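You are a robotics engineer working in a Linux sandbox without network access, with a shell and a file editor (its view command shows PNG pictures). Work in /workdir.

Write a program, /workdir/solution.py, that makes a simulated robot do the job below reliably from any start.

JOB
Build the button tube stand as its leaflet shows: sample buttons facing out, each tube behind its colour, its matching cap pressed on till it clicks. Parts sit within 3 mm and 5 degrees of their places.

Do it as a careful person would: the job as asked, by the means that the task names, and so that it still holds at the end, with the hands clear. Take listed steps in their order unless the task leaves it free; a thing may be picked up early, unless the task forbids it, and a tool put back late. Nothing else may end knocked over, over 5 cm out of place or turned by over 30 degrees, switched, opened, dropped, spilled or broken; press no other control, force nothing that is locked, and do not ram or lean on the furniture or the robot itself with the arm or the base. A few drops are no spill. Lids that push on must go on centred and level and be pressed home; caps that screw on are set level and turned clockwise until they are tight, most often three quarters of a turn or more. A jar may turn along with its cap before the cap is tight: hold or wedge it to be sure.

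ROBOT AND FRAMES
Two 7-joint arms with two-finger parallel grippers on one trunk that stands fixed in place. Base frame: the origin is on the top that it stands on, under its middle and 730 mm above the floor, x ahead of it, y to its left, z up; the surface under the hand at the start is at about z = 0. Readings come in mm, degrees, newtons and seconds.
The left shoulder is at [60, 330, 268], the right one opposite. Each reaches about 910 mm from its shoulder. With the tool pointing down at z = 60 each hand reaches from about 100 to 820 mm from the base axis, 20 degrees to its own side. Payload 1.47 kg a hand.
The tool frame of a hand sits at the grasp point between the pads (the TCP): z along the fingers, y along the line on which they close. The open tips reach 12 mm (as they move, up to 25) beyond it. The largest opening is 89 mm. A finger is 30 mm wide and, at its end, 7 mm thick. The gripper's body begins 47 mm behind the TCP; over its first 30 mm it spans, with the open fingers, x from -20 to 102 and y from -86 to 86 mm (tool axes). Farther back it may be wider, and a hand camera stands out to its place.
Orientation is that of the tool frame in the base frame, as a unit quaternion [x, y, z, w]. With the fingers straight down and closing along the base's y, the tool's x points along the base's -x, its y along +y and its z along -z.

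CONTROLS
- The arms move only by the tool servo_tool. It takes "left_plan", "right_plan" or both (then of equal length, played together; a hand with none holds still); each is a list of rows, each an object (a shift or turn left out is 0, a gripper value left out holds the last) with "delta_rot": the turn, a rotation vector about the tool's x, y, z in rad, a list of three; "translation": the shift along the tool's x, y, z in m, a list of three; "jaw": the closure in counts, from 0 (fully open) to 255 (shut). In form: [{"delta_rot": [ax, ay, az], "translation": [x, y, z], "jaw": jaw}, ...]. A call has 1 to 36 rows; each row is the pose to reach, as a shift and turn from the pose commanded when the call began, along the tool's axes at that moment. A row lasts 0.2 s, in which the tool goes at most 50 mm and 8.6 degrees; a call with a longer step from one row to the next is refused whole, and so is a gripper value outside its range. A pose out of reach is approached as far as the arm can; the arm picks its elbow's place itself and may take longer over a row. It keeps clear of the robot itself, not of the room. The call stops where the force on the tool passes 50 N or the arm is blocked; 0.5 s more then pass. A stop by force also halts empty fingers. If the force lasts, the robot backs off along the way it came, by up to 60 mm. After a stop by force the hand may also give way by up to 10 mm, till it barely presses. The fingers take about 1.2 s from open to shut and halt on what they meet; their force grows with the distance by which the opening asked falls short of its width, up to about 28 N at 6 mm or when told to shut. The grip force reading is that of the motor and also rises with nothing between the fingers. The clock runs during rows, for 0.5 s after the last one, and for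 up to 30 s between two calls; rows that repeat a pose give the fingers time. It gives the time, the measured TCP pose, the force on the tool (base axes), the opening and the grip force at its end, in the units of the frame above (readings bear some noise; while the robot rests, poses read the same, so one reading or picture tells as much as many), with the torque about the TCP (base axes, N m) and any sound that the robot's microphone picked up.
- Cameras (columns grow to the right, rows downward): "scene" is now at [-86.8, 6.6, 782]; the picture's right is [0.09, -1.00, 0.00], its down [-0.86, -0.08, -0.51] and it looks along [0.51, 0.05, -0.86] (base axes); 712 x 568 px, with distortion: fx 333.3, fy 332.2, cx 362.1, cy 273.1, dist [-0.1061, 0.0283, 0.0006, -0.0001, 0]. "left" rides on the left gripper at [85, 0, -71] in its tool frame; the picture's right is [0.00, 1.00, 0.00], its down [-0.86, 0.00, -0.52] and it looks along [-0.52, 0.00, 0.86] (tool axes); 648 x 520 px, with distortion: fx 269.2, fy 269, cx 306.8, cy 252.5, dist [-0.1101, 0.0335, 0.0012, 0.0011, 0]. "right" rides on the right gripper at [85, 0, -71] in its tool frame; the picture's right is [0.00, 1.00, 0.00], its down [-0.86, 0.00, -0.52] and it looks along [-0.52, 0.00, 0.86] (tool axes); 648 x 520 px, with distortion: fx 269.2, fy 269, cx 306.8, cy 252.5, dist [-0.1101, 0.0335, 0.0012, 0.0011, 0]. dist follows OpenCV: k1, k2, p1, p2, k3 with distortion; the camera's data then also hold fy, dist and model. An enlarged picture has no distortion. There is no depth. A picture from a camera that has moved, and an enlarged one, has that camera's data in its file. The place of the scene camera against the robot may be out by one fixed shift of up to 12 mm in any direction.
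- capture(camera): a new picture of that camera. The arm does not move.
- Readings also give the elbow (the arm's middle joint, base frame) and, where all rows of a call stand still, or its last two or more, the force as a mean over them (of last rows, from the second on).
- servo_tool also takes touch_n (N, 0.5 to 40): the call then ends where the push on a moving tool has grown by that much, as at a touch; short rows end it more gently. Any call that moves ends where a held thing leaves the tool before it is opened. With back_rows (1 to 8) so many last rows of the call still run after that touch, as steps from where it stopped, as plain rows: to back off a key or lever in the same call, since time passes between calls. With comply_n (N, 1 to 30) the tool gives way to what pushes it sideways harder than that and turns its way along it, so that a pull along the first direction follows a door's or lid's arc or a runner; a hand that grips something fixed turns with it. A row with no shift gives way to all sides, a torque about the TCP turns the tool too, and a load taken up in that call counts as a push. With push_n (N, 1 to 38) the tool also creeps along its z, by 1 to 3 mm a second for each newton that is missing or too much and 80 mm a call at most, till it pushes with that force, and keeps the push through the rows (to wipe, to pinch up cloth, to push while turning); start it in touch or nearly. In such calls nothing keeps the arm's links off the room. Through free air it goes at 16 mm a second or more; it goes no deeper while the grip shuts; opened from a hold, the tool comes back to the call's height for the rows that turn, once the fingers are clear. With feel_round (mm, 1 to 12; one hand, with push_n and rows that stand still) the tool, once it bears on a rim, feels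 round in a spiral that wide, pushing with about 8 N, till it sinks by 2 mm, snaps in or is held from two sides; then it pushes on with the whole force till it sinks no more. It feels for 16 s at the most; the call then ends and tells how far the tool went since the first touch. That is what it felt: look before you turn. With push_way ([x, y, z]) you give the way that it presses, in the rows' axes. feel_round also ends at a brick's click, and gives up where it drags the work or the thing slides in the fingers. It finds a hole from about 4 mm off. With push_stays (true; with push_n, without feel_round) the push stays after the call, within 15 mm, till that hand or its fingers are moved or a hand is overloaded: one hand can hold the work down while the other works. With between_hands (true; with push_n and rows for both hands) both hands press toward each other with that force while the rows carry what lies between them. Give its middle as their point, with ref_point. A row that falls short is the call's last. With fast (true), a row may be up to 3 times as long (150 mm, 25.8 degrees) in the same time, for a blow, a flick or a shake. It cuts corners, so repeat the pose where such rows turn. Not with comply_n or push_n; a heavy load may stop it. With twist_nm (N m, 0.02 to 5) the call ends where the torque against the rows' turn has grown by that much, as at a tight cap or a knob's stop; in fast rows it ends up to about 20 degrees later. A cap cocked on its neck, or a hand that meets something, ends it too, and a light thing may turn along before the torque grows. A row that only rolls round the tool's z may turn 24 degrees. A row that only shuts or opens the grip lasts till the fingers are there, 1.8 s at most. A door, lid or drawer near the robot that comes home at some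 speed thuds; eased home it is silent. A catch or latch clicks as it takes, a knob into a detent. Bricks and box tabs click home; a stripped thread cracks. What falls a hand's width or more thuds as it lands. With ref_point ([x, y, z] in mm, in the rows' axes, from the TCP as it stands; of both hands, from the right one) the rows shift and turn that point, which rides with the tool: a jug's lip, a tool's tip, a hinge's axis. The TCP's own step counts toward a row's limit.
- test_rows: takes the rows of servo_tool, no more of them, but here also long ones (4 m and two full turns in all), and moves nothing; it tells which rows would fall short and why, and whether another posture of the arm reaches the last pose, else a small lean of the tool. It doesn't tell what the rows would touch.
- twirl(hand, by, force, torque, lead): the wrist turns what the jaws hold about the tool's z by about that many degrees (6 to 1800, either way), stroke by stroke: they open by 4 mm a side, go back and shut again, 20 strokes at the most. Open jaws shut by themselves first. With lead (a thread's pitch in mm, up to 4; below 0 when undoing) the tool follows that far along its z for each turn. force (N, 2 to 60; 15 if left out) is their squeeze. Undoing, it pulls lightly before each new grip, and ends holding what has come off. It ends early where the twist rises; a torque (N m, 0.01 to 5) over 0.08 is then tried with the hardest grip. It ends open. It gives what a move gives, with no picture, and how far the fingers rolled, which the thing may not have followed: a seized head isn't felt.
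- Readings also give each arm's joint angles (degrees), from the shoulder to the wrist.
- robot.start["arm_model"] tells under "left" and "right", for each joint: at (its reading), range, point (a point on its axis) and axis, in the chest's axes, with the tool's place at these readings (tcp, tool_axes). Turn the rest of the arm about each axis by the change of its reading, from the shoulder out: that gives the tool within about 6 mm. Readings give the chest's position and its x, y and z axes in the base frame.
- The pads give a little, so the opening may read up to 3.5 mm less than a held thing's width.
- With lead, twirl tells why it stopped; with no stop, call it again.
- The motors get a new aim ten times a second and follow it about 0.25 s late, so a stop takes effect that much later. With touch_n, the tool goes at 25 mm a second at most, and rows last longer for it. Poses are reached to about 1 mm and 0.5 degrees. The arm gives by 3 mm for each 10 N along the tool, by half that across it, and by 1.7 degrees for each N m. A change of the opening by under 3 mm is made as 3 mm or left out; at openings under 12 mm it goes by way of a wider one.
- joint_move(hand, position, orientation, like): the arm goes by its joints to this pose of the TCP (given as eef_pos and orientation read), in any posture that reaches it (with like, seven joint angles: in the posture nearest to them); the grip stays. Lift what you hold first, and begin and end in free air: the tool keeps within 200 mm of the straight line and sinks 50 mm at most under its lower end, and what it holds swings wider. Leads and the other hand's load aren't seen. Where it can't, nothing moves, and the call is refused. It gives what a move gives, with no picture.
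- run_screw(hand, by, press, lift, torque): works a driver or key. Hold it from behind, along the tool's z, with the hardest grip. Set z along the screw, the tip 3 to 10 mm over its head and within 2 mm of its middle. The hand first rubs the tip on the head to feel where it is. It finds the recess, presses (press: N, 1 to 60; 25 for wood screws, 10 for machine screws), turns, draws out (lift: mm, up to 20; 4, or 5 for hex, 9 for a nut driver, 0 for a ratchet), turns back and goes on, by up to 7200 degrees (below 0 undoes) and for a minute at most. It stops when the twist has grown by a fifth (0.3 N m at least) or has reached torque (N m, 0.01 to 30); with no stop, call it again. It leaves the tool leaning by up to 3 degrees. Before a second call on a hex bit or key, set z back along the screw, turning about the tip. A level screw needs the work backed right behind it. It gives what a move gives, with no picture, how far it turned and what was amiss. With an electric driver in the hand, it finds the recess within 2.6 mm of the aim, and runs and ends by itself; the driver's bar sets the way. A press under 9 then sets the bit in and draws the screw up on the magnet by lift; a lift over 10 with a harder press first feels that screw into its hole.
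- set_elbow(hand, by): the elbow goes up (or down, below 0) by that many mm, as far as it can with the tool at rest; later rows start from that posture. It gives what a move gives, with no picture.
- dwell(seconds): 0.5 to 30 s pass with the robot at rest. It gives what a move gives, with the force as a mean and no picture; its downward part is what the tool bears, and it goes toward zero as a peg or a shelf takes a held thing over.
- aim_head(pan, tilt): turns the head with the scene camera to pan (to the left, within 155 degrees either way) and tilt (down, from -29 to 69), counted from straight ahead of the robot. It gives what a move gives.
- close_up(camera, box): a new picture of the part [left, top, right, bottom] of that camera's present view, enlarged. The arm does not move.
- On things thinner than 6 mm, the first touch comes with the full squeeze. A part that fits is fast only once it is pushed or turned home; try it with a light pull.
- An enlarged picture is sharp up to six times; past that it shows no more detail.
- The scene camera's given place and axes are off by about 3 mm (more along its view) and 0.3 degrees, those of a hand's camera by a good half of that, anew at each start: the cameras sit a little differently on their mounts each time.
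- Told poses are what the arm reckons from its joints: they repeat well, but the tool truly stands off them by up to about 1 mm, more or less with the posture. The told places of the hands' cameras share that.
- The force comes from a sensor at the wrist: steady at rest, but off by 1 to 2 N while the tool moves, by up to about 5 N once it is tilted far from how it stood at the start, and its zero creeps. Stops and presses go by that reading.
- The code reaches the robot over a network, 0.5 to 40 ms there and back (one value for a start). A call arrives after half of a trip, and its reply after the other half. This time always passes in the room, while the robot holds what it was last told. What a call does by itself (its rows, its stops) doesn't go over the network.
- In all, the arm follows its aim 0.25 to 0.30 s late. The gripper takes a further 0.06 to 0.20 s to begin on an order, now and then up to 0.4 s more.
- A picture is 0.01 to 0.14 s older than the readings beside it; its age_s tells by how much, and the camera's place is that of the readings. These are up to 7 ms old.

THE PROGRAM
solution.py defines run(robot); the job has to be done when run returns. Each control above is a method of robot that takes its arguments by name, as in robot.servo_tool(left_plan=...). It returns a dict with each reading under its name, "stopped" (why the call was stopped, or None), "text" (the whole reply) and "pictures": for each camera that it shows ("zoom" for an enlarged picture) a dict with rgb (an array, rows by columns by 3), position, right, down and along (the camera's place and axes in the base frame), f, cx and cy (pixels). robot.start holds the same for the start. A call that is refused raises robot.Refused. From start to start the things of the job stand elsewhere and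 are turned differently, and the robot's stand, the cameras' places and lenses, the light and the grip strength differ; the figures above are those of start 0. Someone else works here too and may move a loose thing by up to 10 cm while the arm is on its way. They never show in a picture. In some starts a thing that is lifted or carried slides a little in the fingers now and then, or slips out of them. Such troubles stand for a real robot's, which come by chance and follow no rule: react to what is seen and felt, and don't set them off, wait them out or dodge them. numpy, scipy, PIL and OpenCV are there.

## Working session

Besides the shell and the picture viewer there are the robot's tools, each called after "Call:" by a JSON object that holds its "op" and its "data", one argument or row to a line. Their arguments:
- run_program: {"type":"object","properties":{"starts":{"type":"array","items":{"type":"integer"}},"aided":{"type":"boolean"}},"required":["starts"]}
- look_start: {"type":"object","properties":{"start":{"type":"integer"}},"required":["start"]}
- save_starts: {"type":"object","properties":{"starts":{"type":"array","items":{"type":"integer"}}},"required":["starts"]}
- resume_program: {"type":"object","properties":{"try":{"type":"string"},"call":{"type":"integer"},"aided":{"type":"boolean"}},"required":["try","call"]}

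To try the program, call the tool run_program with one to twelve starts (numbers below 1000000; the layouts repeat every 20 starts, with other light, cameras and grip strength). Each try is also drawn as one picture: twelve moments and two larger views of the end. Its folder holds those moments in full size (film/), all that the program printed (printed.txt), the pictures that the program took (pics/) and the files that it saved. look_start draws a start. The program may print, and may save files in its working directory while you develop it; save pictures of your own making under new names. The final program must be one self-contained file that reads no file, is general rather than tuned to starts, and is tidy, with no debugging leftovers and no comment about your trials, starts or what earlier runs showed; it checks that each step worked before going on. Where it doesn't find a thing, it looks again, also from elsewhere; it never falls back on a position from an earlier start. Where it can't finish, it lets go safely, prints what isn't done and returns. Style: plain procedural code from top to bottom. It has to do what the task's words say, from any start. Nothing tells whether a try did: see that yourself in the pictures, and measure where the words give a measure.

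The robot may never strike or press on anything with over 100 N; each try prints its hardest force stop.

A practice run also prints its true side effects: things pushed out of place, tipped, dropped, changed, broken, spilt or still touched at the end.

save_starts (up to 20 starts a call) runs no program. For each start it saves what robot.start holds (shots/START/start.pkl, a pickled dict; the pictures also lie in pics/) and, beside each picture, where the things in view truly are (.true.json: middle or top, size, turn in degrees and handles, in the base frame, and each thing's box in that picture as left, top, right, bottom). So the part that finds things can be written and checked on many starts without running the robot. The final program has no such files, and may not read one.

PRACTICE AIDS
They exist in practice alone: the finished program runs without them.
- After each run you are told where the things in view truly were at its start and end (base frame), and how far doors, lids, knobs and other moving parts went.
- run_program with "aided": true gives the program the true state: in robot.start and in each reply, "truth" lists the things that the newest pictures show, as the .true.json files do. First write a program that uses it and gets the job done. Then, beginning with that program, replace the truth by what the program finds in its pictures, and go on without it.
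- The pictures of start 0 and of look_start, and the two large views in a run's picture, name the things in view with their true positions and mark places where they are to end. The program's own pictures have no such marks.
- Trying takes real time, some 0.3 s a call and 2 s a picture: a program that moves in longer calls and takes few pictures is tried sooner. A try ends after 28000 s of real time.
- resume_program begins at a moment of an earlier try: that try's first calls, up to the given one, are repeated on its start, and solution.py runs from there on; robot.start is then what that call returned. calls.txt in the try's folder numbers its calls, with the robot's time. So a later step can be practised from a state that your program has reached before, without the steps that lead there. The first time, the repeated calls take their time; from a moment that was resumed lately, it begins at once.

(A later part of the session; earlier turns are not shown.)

```bash
cd /workdir; cat src/p3_find* src/p4_move*
```

```text
# ---------------------------------------------------------------- finding parts in pictures

def solids_of(parts, but=None, grow=0.0):
    return [solid for part in parts if part is not but and part.pose is not None
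            for solid in moved_solids(model(part.kind, False), part.pose, grow)]


def evidence(part, parts, view):
    """The part's colour in a picture: doubtful off the mat and on large parts, unknown on parts of that colour."""
    alike = [other for other in parts if other.colour == part.colour]
    large = [other for other in parts if other.kind in LONG]
    like = likeness(view, part.colour) * view.open * (1 - 0.4 * covered(view, solids_of(large, part, 1)))
    return np.where(covered(view, solids_of(alike, part, 3)), -1, like * (0.4 + 0.6 * ramp(view.on_mat, 0.05, 0.2)))


def guesses_in(view, like, rotation, heights, dice):
    """Poses on the patches of colour in a picture, turned along the patches' borders."""
    patches = cv2.morphologyEx((like > 0.3).astype(np.uint8), cv2.MORPH_OPEN, np.ones((2, 2)))
    if not patches.any():
        return np.zeros((0, 4, 4))
    places = on_level(view, rays(view, dice.choice(np.argwhere(patches)[:, ::-1], len(heights))), heights)
    borders = np.vstack(cv2.findContours(patches, cv2.RETR_LIST, cv2.CHAIN_APPROX_NONE)[0])[:, 0]
    first = dice.integers(len(borders), size=len(heights))
    second = (first + dice.integers(10, 80, len(heights))) % len(borders)
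    chords = on_level(view, rays(view, borders[second]), heights) - on_level(view, rays(view, borders[first]), heights)
    poses = np.tile(np.eye(4), (len(heights), 1, 1))
    poses[:, :3, :3] = spin("z", np.degrees(np.arctan2(chords[:, 0], -chords[:, 1]))) @ rotation
    poses[:, :3, 3] = places
    return poses[((places[:, :2] > WORK_AREA[0]) & (places[:, :2] < WORK_AREA[1])).all(1)]


def flat_slack(part, pose, shift, turn):
    """Slack for a part that only slides and turns on what it rests on."""
    return np.array([shift, shift, 0, 0, 0, 0 if part.kind in ROUND and abs(pose[2, 2]) > 0.95 else turn])


def best_fit(part, parts, views, starts, slack):
    """Fits the part from each start: the pose best borne out (in doubt, near the first start) and its support."""
    shape, others = model(part.kind), solids_of(parts, part)
    poses = [fit(shape, start, views, others, slack) for start in starts]
    return max(((pose, support(shape, pose, views, others)) for pose in poses),
               key=lambda entry: entry[1] - 0.015 * gap(entry[0], starts[0])[0])


def search(job, part, views, seeds=()):
    """The pose that fits the pictures best, and its merit; a stray part may also lie, lean or rest on other things."""
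    dice = np.random.default_rng(0)
    likes = [evidence(part, job.parts, view) for view in views]
    count = 3000 if part.stray or part.colour in ("brown", "white", "black") else 600
    matches = [(seed, True, 1.2) for seed in seeds]
    for (axis, angle, height), loose in product(STANCES[part.kind][:None if part.stray else 1], {False, part.stray}):
        heights = height + loose * (86 * dice.random(count) ** 2 - 6)
        guesses = np.concatenate([guesses_in(*both, spin(axis, angle), heights, dice) for both in zip(views, likes)])
        tilts = np.array([0, 0, 0, 4, 20, 0] if part.kind in LONG else [0, 0, 0, 20, 20, 0]) * loose
        slack = np.add([4, 35, 4 * loose, 0, 0, 1.5] if part.kind in LONG else [4, 4, 4 * loose, 0, 0, 15], tilts / 2)
        if len(guesses):
            pose = best_match(part.kind, jostled(guesses, tilts, dice), views, likes, slack)[0]
            matches.append((pose, loose, 0.95 if loose else 1))
    found = [(None, 0)]
    for pose, loose, odds in matches:
        start = right_way_round(part, pose, views) if part.kind == "strip" else pose
        pose, share = best_fit(part, job.parts, views, [start], np.full(6, 3) if loose else flat_slack(part, pose, 3, 2))
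        score = scores_of(part.kind, np.array([pose, start]), views, likes).max()
        if part.kind == "strip":
            odds *= 1 + 0.07 * samples_on(pose, views)[1].sum()
        if pose[0, 3] < WORK_AREA[1, 0] and carry_points(pose, body(part.kind))[:, 2].min() > -3:
            found.append((pose, np.sqrt(score * share) * odds))
    return max(found, key=lambda entry: entry[1])


def track(part, parts, views, shift=2.0):
    """The pose of a part near where it is thought to be, or None if it is not seen there."""
    likes = [likeness(view, part.colour) for view in views]
    turn = 0.4 if part.kind in LONG else 3
    match, score = best_match(part.kind, part.pose[None], views, likes, flat_slack(part, part.pose, shift, turn))
    starts = [part.pose, match]
    if part.kind not in LONG:
        starts += [shifted(part.pose, (x, y, 0)) for x, y in circle(5, 4)]
    pose, share = best_fit(part, parts, views, starts, flat_slack(part, match, 3, 2) + 0.5 * part.stray)
    return pose if score > 0.08 and share > SEEN[part.kind] else None


def samples_on(pose, views):
    """The colour of each sample button of a strip at that pose, and how well each matches."""
    spots = carry_points(pose, [[(-6, at + y, 5 + z) for y, z in circle(12, 8)] for at in ROW])
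    table = np.zeros((len(ROW), len(COLOURS)))
    weight = 0.1
    for view in views:
        at, seen = pixels_of(view, spots)
        facing = ramp(unit(pose[:3, 3] - view.eye) @ pose[:3, 0], 0, 0.4)
        table += facing * np.transpose([(likeness(view, colour)[at] * seen).mean(1) for colour in COLOURS])
        weight += facing * seen.mean()
    places, colours = linear_sum_assignment(-table)
    return [COLOURS[index] for index in colours], table[places, colours] / max(weight, 1)


def right_way_round(strip, pose, views):
    """Turns and slides a pose of the strip so that it has the sample buttons where they are seen.

    A strip that shows no buttons lies on them, and a fall doesn't swap its ends.
    """
    def merit(candidate):
        as_before = strip.pose is not None and candidate[:3, 1] @ strip.pose[:3, 1] > 0
        return (samples_on(candidate, views)[1].sum() + 2 * (candidate[2, 0] > 0.5) + as_before
                + 3 * min(candidate[2, 2], 0) - gap(candidate, pose)[0] / 100)

    turns = [np.eye(3)] + [spin(axis, 180) for axis in "xyz"]
    return max((pose @ pose_at((0, along, 0), turn) for turn in turns for along in range(-20, 21, 2)), key=merit)


def camera_mount(picture, tool, opening):
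    """The place of a hand's camera in the tool frame, from the finger tips in its picture."""
    view = view_of(picture, tool, CAMERA_PLACE, opening)
    view.hand = []
    tips = block_model(hand_blocks(opening)[:1], 1.5)
    point, _, first, second, _ = np.moveaxis(tips.edges, 1, 0)
    facing = [(normal * (CAMERA_PLACE - point)).sum(1) > 0 for normal in (first, second)]
    tips.edges = tips.edges[(facing[0] != facing[1]) & (point[:, 2] > -4)]
    axes = view.tool[:3, :3]
    seen = fit(tips, view.tool, [view], [], [3, 3, 3, 0, 0, 0], axes, reaches=(5, 4, 3, 2, 1.2, 0.8))
    return CAMERA_PLACE - (seen - view.tool)[:3, 3] @ axes + (0.7, 0, -1.3)  # the tips' edges are rounded off


# ---------------------------------------------------------------- moving the hands

def command(job, control, **arguments):
    reply = getattr(job.robot, control)(**arguments)
    if "left_eef_pos" in reply:
        job.now = reply
        job.heard += str(reply.get("heard", ""))
    return reply


def tool_of(job, hand):
    return pose_at(job.now[hand + "_eef_pos"], Rotation.from_quat(job.now[hand + "_orientation"]).as_matrix())


def width_of(job, hand):
    return job.now[hand + "_gripper_width"]


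def jaw_counts(opening):
    return round(np.interp(opening, [0, 26, 46.7, 68.1, 88.8], [255, 180, 120, 60, 0]))


def downward(heading):
    """Fingers down; the camera is on the right at heading 90, ahead at 180 and on the left at 270."""
    return spin("z", heading) @ np.diag([-1.0, 1.0, -1.0])


def heading_of(tool):
    return np.degrees(np.arctan2(-tool[0, 1], tool[1, 1])) % 360


def play(job, hand, rows, goal, **options):
    """Plays rows that end at the goal and keeps track of the commanded pose.

    A small miss is mostly the arm's scatter; a large one means that the commanded pose is elsewhere.
    """
    command(job, "servo_tool", **{hand + "_plan": rows}, **options)
    miss = np.linalg.inv(goal) @ tool_of(job, hand)
    shift, turn = miss[:3, 3], Rotation.from_matrix(miss[:3, :3]).as_rotvec(degrees=True)
    shift = shift * (0.25 + 0.75 * ramp(np.linalg.norm(shift), 0.8, 1.6))
    turn = turn * (0.25 + 0.75 * ramp(np.linalg.norm(turn), 0.4, 0.8))
    job.aims[hand] = goal @ pose_at(shift, Rotation.from_rotvec(turn, degrees=True).as_matrix())


def way_between(start, goal, step, turn_step):
    """Poses in even steps from the start to the goal."""
    way = np.linalg.inv(start) @ goal
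    shift, turn = way[:3, 3], Rotation.from_matrix(way[:3, :3]).as_rotvec(degrees=True)
    count = min(36, int(max(np.linalg.norm(shift) / step, np.linalg.norm(turn) / turn_step)) + 1)
    return [start @ pose_at(shift * share, Rotation.from_rotvec(turn * share, degrees=True).as_matrix())
            for share in np.arange(1, count + 1) / count]


def rows_to(start, poses):
    return [{"translation": list(way[:3, 3] / 1000), "delta_rot": list(Rotation.from_matrix(way[:3, :3]).as_rotvec())}
            for way in np.linalg.inv(start) @ poses]


def move(job, hand, goal, step=40, opening=None, **options):
    """Moves in a straight line; True if the hand got there."""
    rows = rows_to(job.aims[hand], way_between(job.aims[hand], goal, step, 8))
    if opening is not None:
        rows += [{**rows[-1]}] * max(0, int(abs(opening - width_of(job, hand)) / 14) - len(rows))
        rows[0]["jaw"] = jaw_counts(opening)
    play(job, hand, rows, goal, **options)
    return gap(goal, tool_of(job, hand))[0] < (3 if job.now["stopped"] else 8)


def settle(job, hand, goal, **options):
    """Moves as exactly as the arm can; True if the hand got there."""
    for _ in range(3):
        if not move(job, hand, goal, **options):
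            return False
        distance, angle = gap(goal, tool_of(job, hand))
        if distance < 1 and angle < 0.5:
            break
    return True


def move_between_hands(job, start, goal):
    """Both hands press on a part and take it from one pose to the other; True if they still press on it."""
    poses = way_between(start, goal, 12, 3) @ np.linalg.inv(start)
    poses = np.concatenate([[np.eye(4)] * 4, poses])
    plans = {hand + "_plan": rows_to(tool_of(job, hand), poses @ tool_of(job, hand)) for hand in SIDE}
    command(job, "servo_tool", between_hands=True, push_n=10, **plans)
    job.aims = {hand: tool_of(job, hand) for hand in SIDE}
    return not job.now["stopped"] and np.linalg.norm(job.now["left_wrist_force"]) > 5


def set_jaws(job, hand, opening):
    command(job, "servo_tool", **{hand + "_plan": [{"jaw": jaw_counts(opening)}]})


def easy_posture(hand, tool):
    """Joint angles near those that reach the pose with the elbow up."""
    side = SIDE[hand]
    x, y, z = tool[:3, 3] - 246.7 * tool[:3, 2] - (60, side * 330, 268.2)
    swivel, out = -side * np.degrees(np.arctan2(y, x)), np.hypot(x, y) - 76
    upper, lower, span = np.hypot(52.5, 293), np.hypot(77.5, 342.5), np.hypot(out, z)
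    lift = np.arctan2(out, z) - np.arccos(np.clip((upper ** 2 + span ** 2 - lower ** 2) / (2 * upper * span), -1, 1))
    bend = np.arccos(np.clip((span ** 2 - upper ** 2 - lower ** 2) / (2 * upper * lower), -1, 1))
    shoulder, forearm = np.degrees([lift - np.arctan2(52.5, 293), lift + bend + np.arctan2(77.5, 342.5)])
    roll = (swivel + side * heading_of(tool)) % 360 - 180
    return [float(angle) for angle in (swivel, shoulder, 0, forearm - shoulder, 0, 180 - forearm, roll)]


def swing(job, hand, goal):
    """Goes through free air, by the joints if it can, into an easy posture at the goal; True if it got there."""
    job.parked.discard(hand)
    try:
        command(job, "joint_move", hand=hand, position=list(goal[:3, 3]), like=easy_posture(hand, goal),
                orientation=list(Rotation.from_matrix(goal[:3, :3]).as_quat()))
    except job.robot.Refused:
        return move(job, hand, goal)
    job.aims[hand] = tool_of(job, hand) if job.now["stopped"] else goal
    return not job.now["stopped"]


def rise(job, hand, height):
    if job.aims[hand][2, 3] < height - 5:
        move(job, hand, at_height(job.aims[hand], height), 25)


def park(job, hand):
    if hand not in job.parked:
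        rise(job, hand, TRAVEL + 50)
        swing(job, hand, pose_at((300, SIDE[hand] * 450, 330), downward(180 - SIDE[hand] * 90)))
        job.parked.add(hand)


def travel(job, hand, goal, opening=None):
    """Takes an empty hand over the kit and down to the goal; True if it got there."""
    park(job, OTHER[hand])
    far = hand in job.parked or gap(job.aims[hand], goal)[1] > 100
    height = TRAVEL + 50 * far
    above = at_height(goal, max(goal[2, 3], height))
    rise(job, hand, height)
    if far:
        swing(job, hand, above)
        above = at_height(goal, max(goal[2, 3], TRAVEL))
    arrived = move(job, hand, above, opening=opening)
    return arrived and (goal[2, 3] >= TRAVEL or move(job, hand, goal, touch_n=6))


def strain(hand, pose):
    """How far a place lies beyond the ring that a hand reaches with ease."""
    span = np.hypot(pose[0, 3] - 60, pose[1, 3] - SIDE[hand] * 330)
    return max(215 - span, span - 640)


def hand_for(*poses):
    return min(SIDE, key=lambda hand: max(strain(hand, pose) for pose in poses))
```

```bash
cd /workdir; cat src/p5_look* src/p6_pick*
```

```text
# ---------------------------------------------------------------- looking round

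def look(job, hand):
    picture = command(job, "capture", camera=hand)["pictures"][hand]
    return view_of(picture, tool_of(job, hand), job.mounts[hand], width_of(job, hand))


def look_down(job, place, height, heading=180, hand=None):
    """A picture from a hand over that place."""
    tool = pose_at((np.clip(place[0], 230, 500), place[1], height), downward(heading))
    hand = hand or hand_for(tool)
    travel(job, hand, tool, 88)
    return look(job, hand)


def overview(job, place, half_sizes):
    """The scene camera's enlarged picture of the room round a place."""
    for hand in SIDE:
        park(job, hand)
    corners = project(job.scene, place + np.array(list(product((-1, 1), repeat=3))) * half_sizes)
    size = np.array(job.scene.rgb.shape[1::-1])
    box = np.r_[np.clip(corners.min(0), 0, size - 60), np.clip(corners.max(0), 60, size)]
    view = view_of(command(job, "close_up", camera="scene", box=list(box))["pictures"]["zoom"])
    view.eye += job.scene_shift
    return view


def look_over(job, middle):
    """Pictures of the whole kit from above, and last one from the head."""
    views = [look_down(job, middle + (0, y, 0), 260) for y in ACROSS]
    return views + [overview(job, (*middle[:2], 40), (180, max(ACROSS) + 100, 50))]


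def look_round(job, place):
    """Pictures of a place from its four sides."""
    hand = hand_for(pose_at(place))
    views = [look_down(job, place + downward(heading) @ (35, 0, 0), 220, heading, hand)
             for heading in (90, 180, 270)[::SIDE[hand]]]
    return views + [overview(job, (*place[:2], 40), (150, 200, 50))]


def middle_of(job):
    return job.base.pose[:3, 3] + (100, 0, 0)


def leaflet(job):
    """The room that the leaflet may take up, leaning back behind the kit."""
    return joined([prism(oblong(10, 460, (5, 0)), 0, 310, 12, pose_at(job.back, spin("y", 30)))])


def find_base(job):
    """Finds the base with the scene camera, turning the head if need be."""
    for pan in (None, 0, 35, -35):
        if pan is not None:
            command(job, "aim_head", pan=pan, tilt=58)
        job.scene = view_of(command(job, "capture", camera="scene")["pictures"]["scene"])
        pose, merit = search(job, job.base, [job.scene])
        if merit > FOUND["base"]:
            job.base.pose = pose
            return True
    return False


def align_cameras(job, views):
    """Measures the base with the hands' cameras and sets the scene camera's place by it."""
    *from_hands, scene = views
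    in_scene = job.base.pose = search(job, job.base, [scene])[0]
    job.base.pose = None if in_scene is None else track(job.base, [], from_hands, 8)
    if job.base.pose is None:
        return False
    in_scene = pose_at(in_scene[:3, 3], job.base.pose[:3, :3])
    in_scene = fit(model("base"), in_scene, [scene], [], [10, 10, 10, 0, 0, 0])
    job.scene_shift = (job.base.pose - in_scene)[:3, 3]
    scene.eye += job.scene_shift
    return True


def relocate(job, part, seeds=()):
    """Looks for a part round its last place, then all over the table, and again where it shows; True if found."""
    part.stray = not part.seated
    place = None if part.pose is None else part.pose[:3, 3]
    for attempt in range(5):
        views = look_over(job, middle_of(job) - (20 * attempt, 0, 0)) if place is None else look_round(job, place)
        for view in views:
            view.open &= ~covered(view, leaflet(job).solids)
        pose, merit = search(job, part, views, seeds)
        if merit > FOUND[part.kind] and place is not None and np.linalg.norm((pose[:3, 3] - place)[:2]) < 70:
            set_pose(job, part, pose)
            return True
        place = pose[:3, 3] if merit > FOUND[part.kind] * (0.6 if place is None else 1) else None
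    print("I can't find the", part.name)
    return False


def set_pose(job, part, pose):
    """Notes a part's pose; the parts of the stand move as one."""
    if not part.seated:
        part.pose = pose
        return
    change = pose @ np.linalg.inv(part.pose)
    for other in job.parts:
        if other.seated:
            other.pose = change @ other.pose


def read_samples(job):
    """Gives each tube and cap the place behind the sample button of its colour."""
    strip = job.strip
    views = [overview(job, strip.pose[:3, 3], (60, 160, 30))]
    for _ in range(2):
        colours, matches = samples_on(strip.pose, views)
        if np.sort(matches)[1] > 0.25:
            for part in job.parts:
                if part.kind in ROUND:
                    part.seat[1, 3] = ROW[colours.index(part.colour)]
            return True
        views += [look_down(job, carry_points(strip.pose, (x, 0, 0)) - (85, 0, 0), 200) for x in (-90, 90)]
        strip.pose = right_way_round(strip, strip.pose, views)
    print("I can't tell the sample buttons apart")
    return False


def survey(job):
    """Finds all parts and works out their seats."""
    for hand in SIDE:
        park(job, hand)
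    for _ in range(2):
        views = find_base(job) and look_over(job, middle_of(job))
        if views and align_cameras(job, views):
            break
    else:
        print("I can't find the base")
        return False
    for part in sorted(job.parts[1:], key=lambda part: part.kind in ("end", "tube")):
        pose, merit = search(job, part, views)
        if merit > FOUND[part.kind]:
            part.pose = pose
        elif not relocate(job, part):
            return False
        part.home = part.pose
    first, second = job.ends
    if (first.pose - second.pose)[:3, 3] @ job.base.pose[:3, 1] < 0:
        first.seat, second.seat = second.seat, first.seat
    job.back = np.array([job.strip.pose[0, 3] + 50, middle_of(job)[1], 0])
    return read_samples(job)


# ---------------------------------------------------------------- choosing a grip

def obstacles(job, part):
    """Points on all other parts and on the blocks that the parts came on."""
    points = [carry_points(other.pose, body(other.kind)) for other in job.parts if other is not part]
    for other in job.parts:
        size, places = RESTS.get(other.kind, (None, []))
        points += [carry_points(at_height(other.home, MAT + 6), outside(size) + (0, y, 0)) for y in places]
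    return np.vstack(points)


def background(job):
    """Points on the leaflet, and on the wall that it leans against, with room for the wrist."""
    slope = [(0.58 * z, y, z) for y in range(-225, 226, 15) for z in range(0, 200, 13)]
    wall = [(115, y, z) for y in range(-600, 601, 30) for z in range(200, 500, 30)]
    return job.back + np.array(slope + wall)


def hand_points(tool, opening):
    return carry_points(tool, block_model(hand_blocks(opening), 8).edges[:, 0])


def clearance(tool, opening, points):
    """How far the hand stays from the points, on its way in along its fingers too."""
    local = (points - tool[:3, 3]) @ tool[:3, :3]
    x, y, z = local[:, 0], np.abs(local[:, 1]), local[:, 2]
    gaps = [np.maximum(0, [np.maximum(xs[0] - x, x - xs[1]), y - ys[1], z - zs[1]]) for xs, ys, zs in hand_blocks(opening)]
    return np.linalg.norm(gaps, axis=1).min(initial=100)


def new_grip(pose, width, opening, by_top):
    """A way to take a part, with the tool's pose in the part's frame."""
    return SimpleNamespace(pose=pose, width=width, opening=opening, by_top=by_top)


def top_grips(kind):
    """The grips in which a part can be set into the stand."""
    handling = HANDLING[kind]
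    return [new_grip(pose_at(handling.point, downward(heading)), handling.width, handling.opening, True)
            for heading in handling.headings]


def side_grips(kind):
    """Grips for a part that has fallen over; fingers and camera leave its top free for the other hand."""
    if kind in LONG:
        frames = [pose_at((0, y, 0), spin("y", angle)) for y in (-75, -100, -125) for angle in (90, -90)]
    else:
        frames = [pose_at((0, 0, z), spin("x", 90)) for z in ((-14, -24, -34) if kind == "tube" else (-14,))]
        frames += [pose_at((0, 0, -6), spin("x", 180))] * (kind == "cap")
    grips = []
    for frame, turn in product(frames, range(0, 360, 15 if kind in ROUND else 180 if kind in LONG else 90)):
        frame = pose_at(rotation=spin("z", turn)) @ frame
        width, _, thickness = np.ptp(body(kind) @ frame[:3, :3], axis=0)
        depth = tip_reach(width) + (0.5 - thickness / 2 if thickness < 40 else 8)
        grips.append(new_grip(frame @ pose_at((0, 0, depth), downward(90)), width, width + 14, False))
    return grips


def best_grip(job, part, pose, points):
    """The grip that is clearest of the points, the mat and the leaflet, for a part at that pose, or None."""
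    points = points[np.linalg.norm(points - pose[:3, 3], axis=1) < 300]
    behind = background(job)
    floor = min(MAT, carry_points(pose, body(part.kind))[:, 2].min()) + 0.5
    ranked = []
    for grip, over in product(top_grips(part.kind) + side_grips(part.kind), (0, 180)[:1 + (part.kind == "tube")]):
        start = pose @ pose_at(rotation=spin("x", over))
        tool = start @ grip.pose
        if lean(tool, -1) > 55 or clearance(tool, grip.width, behind) == 0:
            continue
        back = max(0, floor - hand_points(tool, grip.width)[:, 2].min()) / -tool[2, 2]
        tool = tool @ pose_at((0, 0, -back))
        merit = 10 * grip.by_top + min(clearance(tool, grip.opening, behind), 10) / 3 - lean(tool, -1) / 10 - back / 2
        merit -= np.clip(abs(heading_of(tool) - 180) - 90, 0, 32) / 4 + abs(heading_of(tool) - 90) / 100
        merit -= 6 * sum(gap(tool, other)[0] < 10 and gap(tool, other)[1] < 25 for other in part.failed_grips)
        for opening in (grip.opening, grip.width + 5) * int(back < 10):
            room = clearance(tool, opening, points)
            choice = new_grip(grip.pose @ pose_at((0, 0, -back)), grip.width, opening, grip.by_top)
            choice.start, choice.room = start, room
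            choice.merit = merit + min(room, 10) - 20 * (room < 1) - 0.7 * (grip.opening - opening)
            ranked.append(choice)
    return max(ranked, key=lambda choice: choice.merit, default=None)


# ---------------------------------------------------------------- taking and carrying a part

def close_on(job, hand, part, grip):
    """Goes in from the hover and shuts the fingers on a part; True if they hold something of its width."""
    move(job, hand, part.pose @ grip.pose, touch_n=6)
    short = (np.linalg.inv(part.pose @ grip.pose) @ tool_of(job, hand))[2, 3]
    if short > -4:
        set_jaws(job, hand, 0)
        if abs(width_of(job, hand) - grip.width) < 3.5:
            held = np.linalg.inv(grip.pose @ pose_at((0, 0, short)))
            job.hold = SimpleNamespace(hand=hand, part=part, pose=held, width=grip.width, by_top=grip.by_top,
                                       origin=part.pose)
            return True
        set_jaws(job, hand, grip.opening)
    move(job, hand, part.pose @ grip.pose @ pose_at((0, 0, -HOVER)))
    return False


def let_go(job, hold):
    if job.hold is hold:
        job.hold = None
    set_jaws(job, hold.hand, 15 if hold.width < 11 else hold.width + 14)
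    move(job, hold.hand, job.aims[hold.hand] @ pose_at((0, 0, -HOVER - 10)), 20)


def pick(job, part, hand, grip):
    """Looks at the part once more from close by and grips it; True if it is in the hand."""
    hover = grip.pose @ pose_at((0, 0, -HOVER))
    if travel(job, hand, part.pose @ hover, grip.opening):
        pose = track(part, job.parts, [look(job, hand)])
        if pose is not None and gap(pose, part.pose)[0] < 10:
            part.pose = pose
            move(job, hand, pose @ hover)
            if close_on(job, hand, part, grip):
                return True
    part.failed_grips.append(part.pose @ grip.pose)
    return False


def still_held(job):
    """Keeps the held part's pose up to date, and notes when it has slipped out."""
    hold = job.hold
    hold.part.pose = tool_of(job, hold.hand) @ hold.pose
    if "left the tool" in (job.now["stopped"] or "") or abs(width_of(job, hold.hand) - hold.width) > 3.5:
        command(job, "dwell", seconds=1)
    if width_of(job, hold.hand) < 3:
        print("The", hold.part.name, "slipped out")
        let_go(job, hold)
    return job.hold is not None


def carry(job, pose, mover=move, **options):
    """Takes the held part to that pose; True if it got there and is still held."""
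    arrived = mover(job, job.hold.hand, pose @ np.linalg.inv(job.hold.pose), **options)
    return still_held(job) and arrived


def carrying_height(job, part, start, end):
    """The height at which the part passes over all that stands near the way between two poses."""
    points = obstacles(job, part)
    start, way = start[:2, 3], (end - start)[:2, 3]
    along = np.clip((points[:, :2] - start) @ way / (way @ way + 1), 0, 1)
    near = np.linalg.norm(points[:, :2] - start - along[:, None] * way, axis=1) < max(SIZES[part.kind][:2]) / 2 + 25
    below = -(body(part.kind) @ part.pose[2, :3]).min()
    return np.max(points[near, 2], initial=MAT + 22) + 17 + max(below, SIZES[part.kind][2] / 2)


def in_free_air(job, rotation):
    """A pose high over the middle of the table, in reach of both hands."""
    return pose_at((job.back[0] - 150, job.back[1] / 2, 260), rotation)


def turn_in_free_air(job, rotation):
    part = job.hold.part
    aloft = in_free_air(job, part.pose[:3, :3])
    return (carry(job, at_height(part.pose, aloft[2, 3]), step=30) and carry(job, aloft, step=30)
            and carry(job, in_free_air(job, rotation), swing))


def convey(job, stops, least=0):
    """Lifts the held part and takes it, over all that is in the way, to above these poses in turn."""
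    part = job.hold.part
    if gap(part.pose, stops[0])[1] > 100 or lean(job.aims[job.hold.hand], -1) > 30:
        if not turn_in_free_air(job, stops[0][:3, :3]):
            return False
    height = max(least, *(carrying_height(job, part, *leg) for leg in zip([part.pose] + stops, stops)))
    return (carry(job, at_height(part.pose, height), step=20)
            and all(carry(job, at_height(stop, height), step=30) for stop in stops))


def measure_hold(job, view):
    """Measures how the part sits between the fingers, which centre it but may let it slide down."""
    part, axes = job.hold.part, view.tool[:3, :3]
    shape, ranked = model(part.kind), []
    edge_on = part.kind == "strip" and job.hold.by_top  # then its slide doesn't show, and is felt later
    for down in range(0, 1 if edge_on else 19, 2):
        start = shifted(view.tool @ job.hold.pose, axes @ (0, 0, down))
        pose = fit(shape, start, [view], [], [1, 0.1, 0.7 if down else 0.3, 0.05, 0.2, 0.05], axes)
        score = scores_of(part.kind, pose[None], [view], [likeness(view, part.colour)])[0]
        ranked.append((support(shape, pose, [view], [], axes[:, 1]) * score * (1 if down else 1.2), pose))
    part.pose = max(ranked, key=lambda entry: entry[0])[1]
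    job.hold.pose = np.linalg.inv(view.tool) @ part.pose


def hand_over(job):
    """Passes the held part to the other hand, which takes it by its top; True if that hand has it."""
    first, part = job.hold, job.hold.part
    taker, side, top = OTHER[first.hand], SIDE[first.hand], first.pose[:3, 2]
    tilt = np.degrees(np.arccos(np.clip(-top[2], -1, 1))) / 2
    tools = [spin("x", -side * tilt) @ downward(heading) for heading in (180, 90, 270, 0)]
    tool = max(tools, key=lambda tool: round(-side * (tool @ top)[1], 1))
    if not turn_in_free_air(job, tool @ first.pose[:3, :3]):
        return False
    measure_hold(job, look(job, first.hand))
    giver = hand_points(job.aims[first.hand], first.width + 14)
    grip = max(top_grips(part.kind), key=lambda grip: min(clearance(part.pose @ grip.pose, grip.opening, giver), 12)
               + (part.pose @ grip.pose)[:3, 0] @ (1, 0, 0.5))
    hover = part.pose @ grip.pose @ pose_at((0, 0, -HOVER))
    swing(job, taker, shifted(hover, (0, -side * 90, 20)))
    if not (move(job, taker, hover, opening=grip.opening) and settle(job, taker, hover) and still_held(job)):
        return False
    if not close_on(job, taker, part, grip):
        return False
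    job.hold.origin = part.home
    let_go(job, first)
    move(job, first.hand, shifted(job.aims[first.hand], (0, side * 90, 20)))
    park(job, first.hand)
    return still_held(job)


def held_by_top(job):
    """A tube's top is its open end: there the holes in the last button show dark, not hazy behind glass."""
    hold = job.hold
    if hold.by_top and hold.part.kind == "tube" and hold.part.stray:
        view = look(job, hold.hand)
        measure_hold(job, view)
        spots = [(x, y, 43) for size in range(1, 13) for x, y in circle(size, 6 * size)]
        shades = view.rgb[pixels_of(view, carry_points(hold.part.pose, spots))[0]].sum(1)
        if shades.min() > 0.6 * np.median(shades):
            hold.pose, hold.by_top = hold.pose @ pose_at(rotation=spin("x", 180)), False
    return hold.by_top


def at_end(job, part, frames, side):
    """The pose, in a long part's level frames, for a shut hand just off one end, clearest of all else."""
    points = np.vstack([obstacles(job, part), background(job)])
    end = np.linalg.inv(frames[0]) @ part.pose @ (0, side * SIZES[part.kind][1] / 2, 0, 1)
    tips = pose_at((0, end[1] + np.sign(end[1]) * 23, max(end[2] - 8, MAT + 2 - frames[0][2, 3])))
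    tools = [tips @ pose_at(rotation=spin("y", tilt) @ downward(heading)) @ pose_at((0, 0, -tip_reach(0)))
             for tilt in (0, -15, 15) for heading in (0, 180, 90, 270)]
    return max(tools, key=lambda tool: min(8, *(clearance(frame @ tool, 0, points) for frame in frames)))


def lift_by_ends(job, part):
    """Lifts a long part that no grip can reach between the shut fingers of both hands, onto the plate's blocks."""
    side = 1 if part.pose[1, 1] > 0 else -1
    start = pose_at(part.pose[:3, 3], level_axes(part.pose * side))
    goal = shifted(job.plate.home, (0, 0, np.ptp(body(part.kind) @ part.pose[2, :3]) / 2))
    goal[:3, :3] = spin("z", np.degrees(np.arctan(-goal[0, 1] / goal[1, 1])))
    height = max(start[2, 3] + 20, carrying_height(job, part, start, goal))
    for hand in SIDE:
        park(job, hand)
    ready = True
    for hand in SIDE:
        tool = start @ at_end(job, part, [start, goal], side * SIDE[hand])
        ready = ready and swing(job, hand, at_height(tool, TRAVEL + 50))
        if ready:
            move(job, hand, at_height(tool, TRAVEL), opening=0)
            move(job, hand, tool, touch_n=5)
            ready = tool_of(job, hand)[2, 3] < tool[2, 3] + 6
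    if ready:
        for hand in SIDE:
            move(job, hand, shifted(job.aims[hand], -SIDE[hand] * 8 * start[:3, 1]), touch_n=4)
        stops = [start, start, at_height(start, height), at_height(goal, height), goal]
        for here, there in zip(stops, stops[1:]):
            if not move_between_hands(job, here, there):
                break
            part.pose = there @ np.linalg.inv(here) @ part.pose
        for hand in SIDE:
            move(job, hand, shifted(job.aims[hand], SIDE[hand] * 16 * here[:3, 1]), touch_n=6)
    for hand in SIDE:
        park(job, hand)


def take(job, part):
    """Gets a part into a hand, in a grip in which it can be set in."""
    grip = best_grip(job, part, part.pose, obstacles(job, part))
    if part.kind in LONG and (grip is None or grip.merit < 0):
        lift_by_ends(job, part)
        return False
    if grip is None:
        return False
    part.pose, seat = grip.start, seat_of(job, part)
    hand = min(SIDE, key=lambda hand: max(strain(hand, part.pose), strain(hand if grip.by_top else OTHER[hand], seat)))
    if not pick(job, part, hand, grip):
        return False
    for _ in range(3):
        if held_by_top(job):
            return True
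        if not (still_held(job) and hand_over(job)):
            break
    return False


def put_back(job):
    """Sets the held part down, by touch, where it came from."""
    part, origin = job.hold.part, job.hold.origin
    park(job, OTHER[job.hold.hand])
    convey(job, [origin])
    if job.hold:
        carry(job, at_height(part.pose, origin[2, 3] - 15), step=20, touch_n=5)
    if job.hold:
        let_go(job, job.hold)
```

```bash
cd /workdir; cat src/p7_place* src/p8_run*; cat mk.sh
```

```text
# ---------------------------------------------------------------- setting a part in

def seat_of(job, part):
    """Where the part belongs: on the base, in the plate's hole or on its tube, as these stand."""
    return part.carrier.pose @ np.linalg.inv(part.carrier.seat) @ part.seat


def seats_of(job, part):
    """The part's seat in all the turns that its shape allows."""
    turns = range(0, 360, 2 if part.kind in ROUND else 360 if part.kind == "strip" else 180)
    return [seat_of(job, part) @ pose_at(rotation=spin("z", turn)) for turn in turns]


def turned_seat(job, part):
    """The held part's seat, turned so that the hand has an easy heading and its camera sees the seat."""
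    wanted = np.clip(heading_of(job.aims[job.hold.hand]), 100, 260)
    if part.kind in ROUND:
        wanted = (heading_of(job.base.pose) + 90) % 180
    return min(seats_of(job, part), key=lambda seat: abs(heading_of(seat @ np.linalg.inv(job.hold.pose)) - wanted))


def bring(job, part):
    """Takes the held part beside its seat, over the free mat as far as may be."""
    seat, axes = turned_seat(job, part), job.base.pose[:3, :3]
    beside = shifted(seat, axes @ (*HANDLING[part.kind].aside, 0))
    stops = [shifted(beside, axes @ (62, 0, 0))] * (part.kind in ROUND) + [beside]
    return convey(job, stops, seat[2, 3] + HANDLING[part.kind].depth + 8)


def measure_stand(job, view):
    """Measures where the stand is; False if it is not seen."""
    frame = job.plate if job.plate.seated else job.base
    pose = track(frame, job.parts, [view], 1.5)
    if pose is not None:
        set_pose(job, frame, pose)
    return pose is not None


def feel_round(job, width):
    hand = job.hold.hand
    play(job, hand, [{}] * 2, job.aims[hand], push_n=8, feel_round=width)
    return still_held(job)


def lower_into(job, part, seat):
    """Lowers the held part by touch; on a rim it pushes harder, then feels round. True if its seat has it."""
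    def height():
        return part.pose[2, 3] - seat[2, 3]

    for feels_left in (2, 1, 0):
        for force in (5, 12):
            if job.hold and height() > HOME[part.kind]:
                carry(job, at_height(job.aims[job.hold.hand] @ job.hold.pose, seat[2, 3] - 3), step=20, touch_n=force)
        before = height()
        if not (job.hold and feels_left and before > HOME[part.kind] and feel_round(job, 4) and height() < before - 2):
            break
    return job.hold is not None and height() < HANDLING[part.kind].depth - 4


def hook_in_strip(job, strip, seat):
    """Levels the strip on the base, dips a corner into the groove, draws that to the groove's side and end."""
    end = np.sign(job.hold.pose[0, 1])
    corner = pose_at((-3, 140 * end, -22))

    def strip_at(back, along, up, pitch=0, roll=0):
        turn = spin("x", -pitch * end) @ spin("y", -roll)
        return seat @ corner @ pose_at((back, along * end, up), turn) @ np.linalg.inv(corner)

    if carry(job, strip_at(-10, 0, 45), step=20, touch_n=4):
        carry(job, strip_at(-10, 0, 8), step=20, touch_n=4)
    if not job.hold or strip.pose[2, 3] - seat[2, 3] > 36:
        return False
    job.hold.pose = np.linalg.inv(tool_of(job, job.hold.hand)) @ pose_at((*strip.pose[:2, 3], seat[2, 3] + 14), seat[:3, :3])
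    if not carry(job, strip_at(3, -5, 19, 4, 12), settle, step=15):
        return False
    for way in ((2.5, -5, 11.5, 4, 12), (-1.5, -5, 11, 4, 12), (-0.7, -5, 6, 4, 0), (0, 3, 6, 4, 0), (0, 4, 2, 0, 0)):
        if job.hold:
            carry(job, strip_at(*way), step=10, touch_n=8)
    return job.hold is not None


def press_held_cap(job):
    """Presses the held cap till it clicks, and takes the load off again."""
    hand = job.hold.hand
    if "snap" not in job.heard:
        move(job, hand, shifted(job.aims[hand], (0, 0, -13)), 20, touch_n=22)
    if job.now[hand + "_wrist_force"][2] > 6:
        move(job, hand, shifted(job.aims[hand], (0, 0, 3)))


def press_cap(job, cap):
    """Unless it has clicked, presses a cap that lies on its tube with the shut fingers; True if it has clicked."""
    if "snap" not in job.heard:
        above = pose_at((*seat_of(job, cap)[:2, 3], TRAVEL), downward(90))
        hand = hand_for(above)
        if travel(job, hand, above, 0):
            move(job, hand, at_height(above, seat_of(job, cap)[2, 3] + 20), 20, touch_n=32)
            move(job, hand, above, 20)
    return "snap" in job.heard


def set_in(job, part):
    """Sets the held part into its seat and lets go of it; True if it is felt and seen, or heard, to be home."""
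    hand = job.hold.hand
    for _ in range(2):
        if not (job.hold and bring(job, part)):
            return False
        view = look(job, hand)
        measure_hold(job, view)
        if not measure_stand(job, view):
            return False
        if part.kind == "cap":
            tube = part.carrier
            tube.pose = fit(model("tube"), seat_of(job, tube), [view], solids_of(job.parts, tube), [1, 1, 0, 0, 0, 0])
        seat, job.heard = turned_seat(job, part), ""
        ready = carry(job, at_height(seat, part.pose[2, 3]), settle)
        if ready and (part.kind != "strip" or hook_in_strip(job, part, seat)) and lower_into(job, part, seat):
            break
    else:
        return False
    if part.kind == "cap":
        press_held_cap(job)
        let_go(job, job.hold)
        return press_cap(job, part)
    let_go(job, job.hold)
    view = look(job, hand)
    return (part.pose[2, 3] - seat[2, 3] < HOME[part.kind] and measure_stand(job, view)
            and best_fit(part, job.parts, [view], [seat_of(job, part)], np.full(6, 0.6))[1] > SEEN[part.kind])


# ---------------------------------------------------------------- the job

def new_part(name, kind, colour, seat, carrier):
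    """A part with its seat in the base's frame, and the part that carries it there."""
    return SimpleNamespace(name=name, kind=kind, colour=colour, seat=pose_at(seat), carrier=carrier,
                           pose=None, home=None, seated=carrier is None, stray=False, failed_grips=[])


def new_job(robot):
    """The parts in the leaflet's order, and what is known of the robot."""
    base = new_part("base", "base", "brown", (0, 0, 0), None)
    ends = [new_part("end piece", "end", "brown", (12, y, 35), base) for y in (153, -153)]
    plate = new_part("holed plate", "plate", "brown", (12, 0, 57), base)
    strip = new_part("sample strip", "strip", "white", (-34, 0, 20), base)
    tubes = [new_part(colour + " tube", "tube", colour, (12, 0, 43), plate) for colour in COLOURS]
    caps = [new_part(tube.colour + " cap", "cap", tube.colour, (12, 0, 86), tube) for tube in tubes]
    job = SimpleNamespace(robot=robot, now=robot.start, heard="", hold=None, parked=set(), scene_shift=np.zeros(3), back=np.array([WORK_AREA[1, 0], 0, 0]),
                          base=base, ends=ends, plate=plate, strip=strip, parts=[base, *ends, plate, strip, *tubes, *caps])
    job.aims = {hand: tool_of(job, hand) for hand in SIDE}
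    job.mounts = {hand: camera_mount(robot.start["pictures"][hand], job.aims[hand], width_of(job, hand)) for hand in SIDE}
    return job


def found_in_seat(job, part):
    distance, angle = min((gap(part.pose, seat) for seat in seats_of(job, part)), key=lambda both: both[1])
    if part.kind == "cap":
        return distance < 7 and angle < 15 and press_cap(job, part)
    return distance < 2.5 and angle < (1 if part.kind in LONG else 4)


def build_in(job, part):
    """Takes a part and sets it in; after a mishap, finds the stand and the part anew and tries again."""
    job.heard = ""
    for _ in range(8):
        if take(job, part) and set_in(job, part):
            return True
        if job.hold:
            put_back(job)
        stand_found = measure_stand(job, look_down(job, middle_of(job) - (60, 0, 0), 220)) or relocate(job, job.base)
        if not (stand_found and relocate(job, part, [part.pose, seat_of(job, part)])):
            return False
        if found_in_seat(job, part):
            return True
    return False


def run(robot):
    job = new_job(robot)
    try:
        if survey(job):
            for part in job.parts[1:]:
                if not build_in(job, part):
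                    break
                part.pose, part.seated = seat_of(job, part), True
    except robot.Refused as refusal:
        print("The robot refused a call:", refusal)
        if job.hold:
            put_back(job)
    for hand in SIDE:
        park(job, hand)
    missing = [part.name for part in job.parts if not part.seated]
    print("Not done: " + ", ".join(missing) if missing else "The stand is built.")
#!/bin/bash
cd /workdir
if [ "$1" = final ]; then cat src/p*.py > solution.py; else cat src/p*.py dev/wrap.py "$@" > solution.py; fi
python -m pyflakes solution.py 2>/dev/null || python -m py_compile solution.py
```

```bash
cd /workdir; cp -r src dev/src_0700; cat dev/wrap.py; cat dev/f.sh; grep -h -i "refus" runs/025_start*/log.txt | cut -c1-420 | sort | uniq | head -20; ls runs | tail -12
```

```text
# ======== dev wrapper
import warnings as _w; _w.simplefilter('ignore')
import pickle as _pk, builtins as _bi, time as _tm, traceback as _tb
np.set_printoptions(precision=2,suppress=True,linewidth=220)
_log=open('log.txt','w'); _D={'n':0,'T':{},'job':None,'tag':''}
def _p(*a): _bi.print(*a,file=_log,flush=True)
def _e(p): return Rotation.from_matrix(p[:3,:3]).as_euler('xyz',degrees=True)
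def _tn(part): return {'base':'tube stand base','plate':'holed plate','strip':'sample strip','end':'end piece','tube':part.colour+' button tube','cap':part.colour+' tube cap'}[part.kind]
def _truth(part,pose=None):
    pose=part.pose if pose is None else pose
    L=[t for t in _D.get('truth',[]) if t['name']==_tn(part)]
    if not L or pose is None: return None
    return min(L,key=lambda t:np.linalg.norm(pose[:3,3]-t['centre']))
def _err(part,pose=None):
    pose=part.pose if pose is None else pose
    t=_truth(part,pose)
    if t is None: return 'no truth'
    c=carry_points(pose,(-2,0,0)) if part.kind=='strip' else pose[:3,3]
    return f"err {c-t['centre']} yaw {(_e(pose)[2]-t['yaw'])%180-90 if part.kind not in ROUND else 0:.2f} tilt {lean(pose):.1f}/{t['tilt']}"
_command=command
def command(job,control,**a):
    _D['job']=job
    if job.now['clock']>_D.get('cap',1300): raise SystemError('time cap')
    try: r=_command(job,control,**a)
    except Exception as x: _p('   REFUSED',control,str(x)[:300]); raise
    _D['calls']=_D.get('calls',0)+1
    if 'truth' in r and control in('capture','close_up'): _D['truth']=r['truth']
    if control in('capture','close_up'):
        _D['n']+=1; pic=dict(list(r['pictures'].values())[0]); cam=a['camera']
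        who=[f.name for f in _tb.extract_stack()][-8:-1]; who=(['x']+[w for w in who if w not in('look','overview','look_down','g','run','take','look_over','look_round','<listcomp>')])[-1]
        st={k:v for k,v in vars(job).items() if k not in('robot','scene','now')}
        st['now']={k:v for k,v in job.now.items() if k not in('pictures','text','truth','arm_model')}
        name=f"{_D['n']:03d}_{_D['tag']}_{who}_{cam}"
        _pk.dump({'pic':pic,'cam':cam,'job':st,'truth':r.get('truth'),'part':_D.get('index')},open(name+'.pkl','wb')); _p('   pic',_D['calls'],name)
    elif 'left_eef_pos' in r:
        hs=[h for h in SIDE if h+'_plan' in a or a.get('hand')==h]
        for h in hs:
            t=tool_of(job,h); o={k:v for k,v in a.items() if k in('touch_n','feel_round','push_n')}
            _p(f"  {_D['calls']} {h[0]} {r['clock']} {control[:5]} at {t[:3,3]} hd {heading_of(t):.1f} ln {lean(t,-1):.1f} F {r[h+'_wrist_force']} w {width_of(job,h)} J {np.round(r[h+'_joint angles']).astype(int)}",o or '',(r['stopped'] or '')[:70],r.get('heard',''))
    return r
def _wrap(name,after):
    f=globals()[name]
    def g(*a,**k):
        r=f(*a,**k)
        try: after(r,*a,**k)
        except Exception: _p('LOGERR',_tb.format_exc())
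        return r
    globals()[name]=g
_wrap('search',lambda r,job,part,*a,**k:_p('   search',part.name,f'merit {r[1]:.2f}',None if r[0] is None else (r[0][:3,3],_e(r[0])),_err(part,r[0])))
_wrap('track',lambda r,part,parts,views,*a,**k:_p('   track',part.name,*(('!! None',) if r is None else (f'sup {support(model(part.kind),r,views,solids_of(parts,part)):.2f} moved',(r-part.pose)[:3,3],_err(part,r)))))
_wrap('measure_hold',lambda r,job,v:_p('   hold',job.hold.part.name,job.hold.pose[:3,3],_err(job.hold.part)))
_wrap('read_samples',lambda r,job:_p('   samples',r,'shift',job.scene_shift,job.mounts))
for _n in('take','set_in','relocate','lower_into','pick','found_in_seat'): _wrap(_n,lambda r,job,part,*a,_n=_n:None if r and _n not in('relocate','found_in_seat') else _p('   !!',_n,part.name,r))
_wrap('best_grip',lambda r,job,part,*a:None if not part.stray or _D.get('quiet') else _p('   grip',r and (r.by_top,r.opening,round(r.room,1),round(r.merit,1))))
_wrap('held_by_top',lambda r,job:_p('   by_top',r) if job.hold.part.stray else None)
_wrap('lift_by_ends',lambda r,job,part:_p('   !! lift_by_ends'))
_wrap('hand_over',lambda r,job:_p('   !! hand_over',r))
_wrap('set_in',lambda r,job,part,*a:_p('   check',part.name,r,_err(part,seat_of(job,part))))
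_wrap('feel_round',lambda r,job,w:_p('   RIM',_D['tag']))
def print(*a): _p('   PRINT',*a); _bi.print(*a)
_build_in=build_in
def build_in(job,part):
    _D['tag']=part.name.replace(' ','_'); _D['index']=[p is part for p in job.parts].index(True); _p('==',part.name)
    return _build_in(job,part)
_run=run
def run(robot):
    try: _run(robot)
    except Exception: _p('CRASH',_tb.format_exc()); _bi.print('CRASH',_tb.format_exc()[-300:]); return
    _D['tag']='final'; job=_D['job']; command(job,'close_up',camera='scene',box=[float(v) for v in np.r_[project(job.scene,job.base.pose[:3,3])-[110,80],project(job.scene,job.base.pose[:3,3])+[110,50]]])
f () 
{ 
    awk -v a="$2" -v b="$3" '{ if ($1+0>=a && $1 ~ /^[0-9]+$/) on=1; if ($1+0>b && $1 ~ /^[0-9]+$/) on=0; if (on) print }' runs/$1/log.txt | grep -v ' pic ' | sed 's/F \[[^]]*\]//; s/np.float64//g; s/the commanded pose is now the measured one//' | cut -c1-200
}
   REFUSED joint_move it found no way there; nothing moved
021_start38
022_start34
023_start34
024_start34
025_start20
025_start21
025_start22
025_start23
025_start24
025_start25
025_start26
025_start27
```

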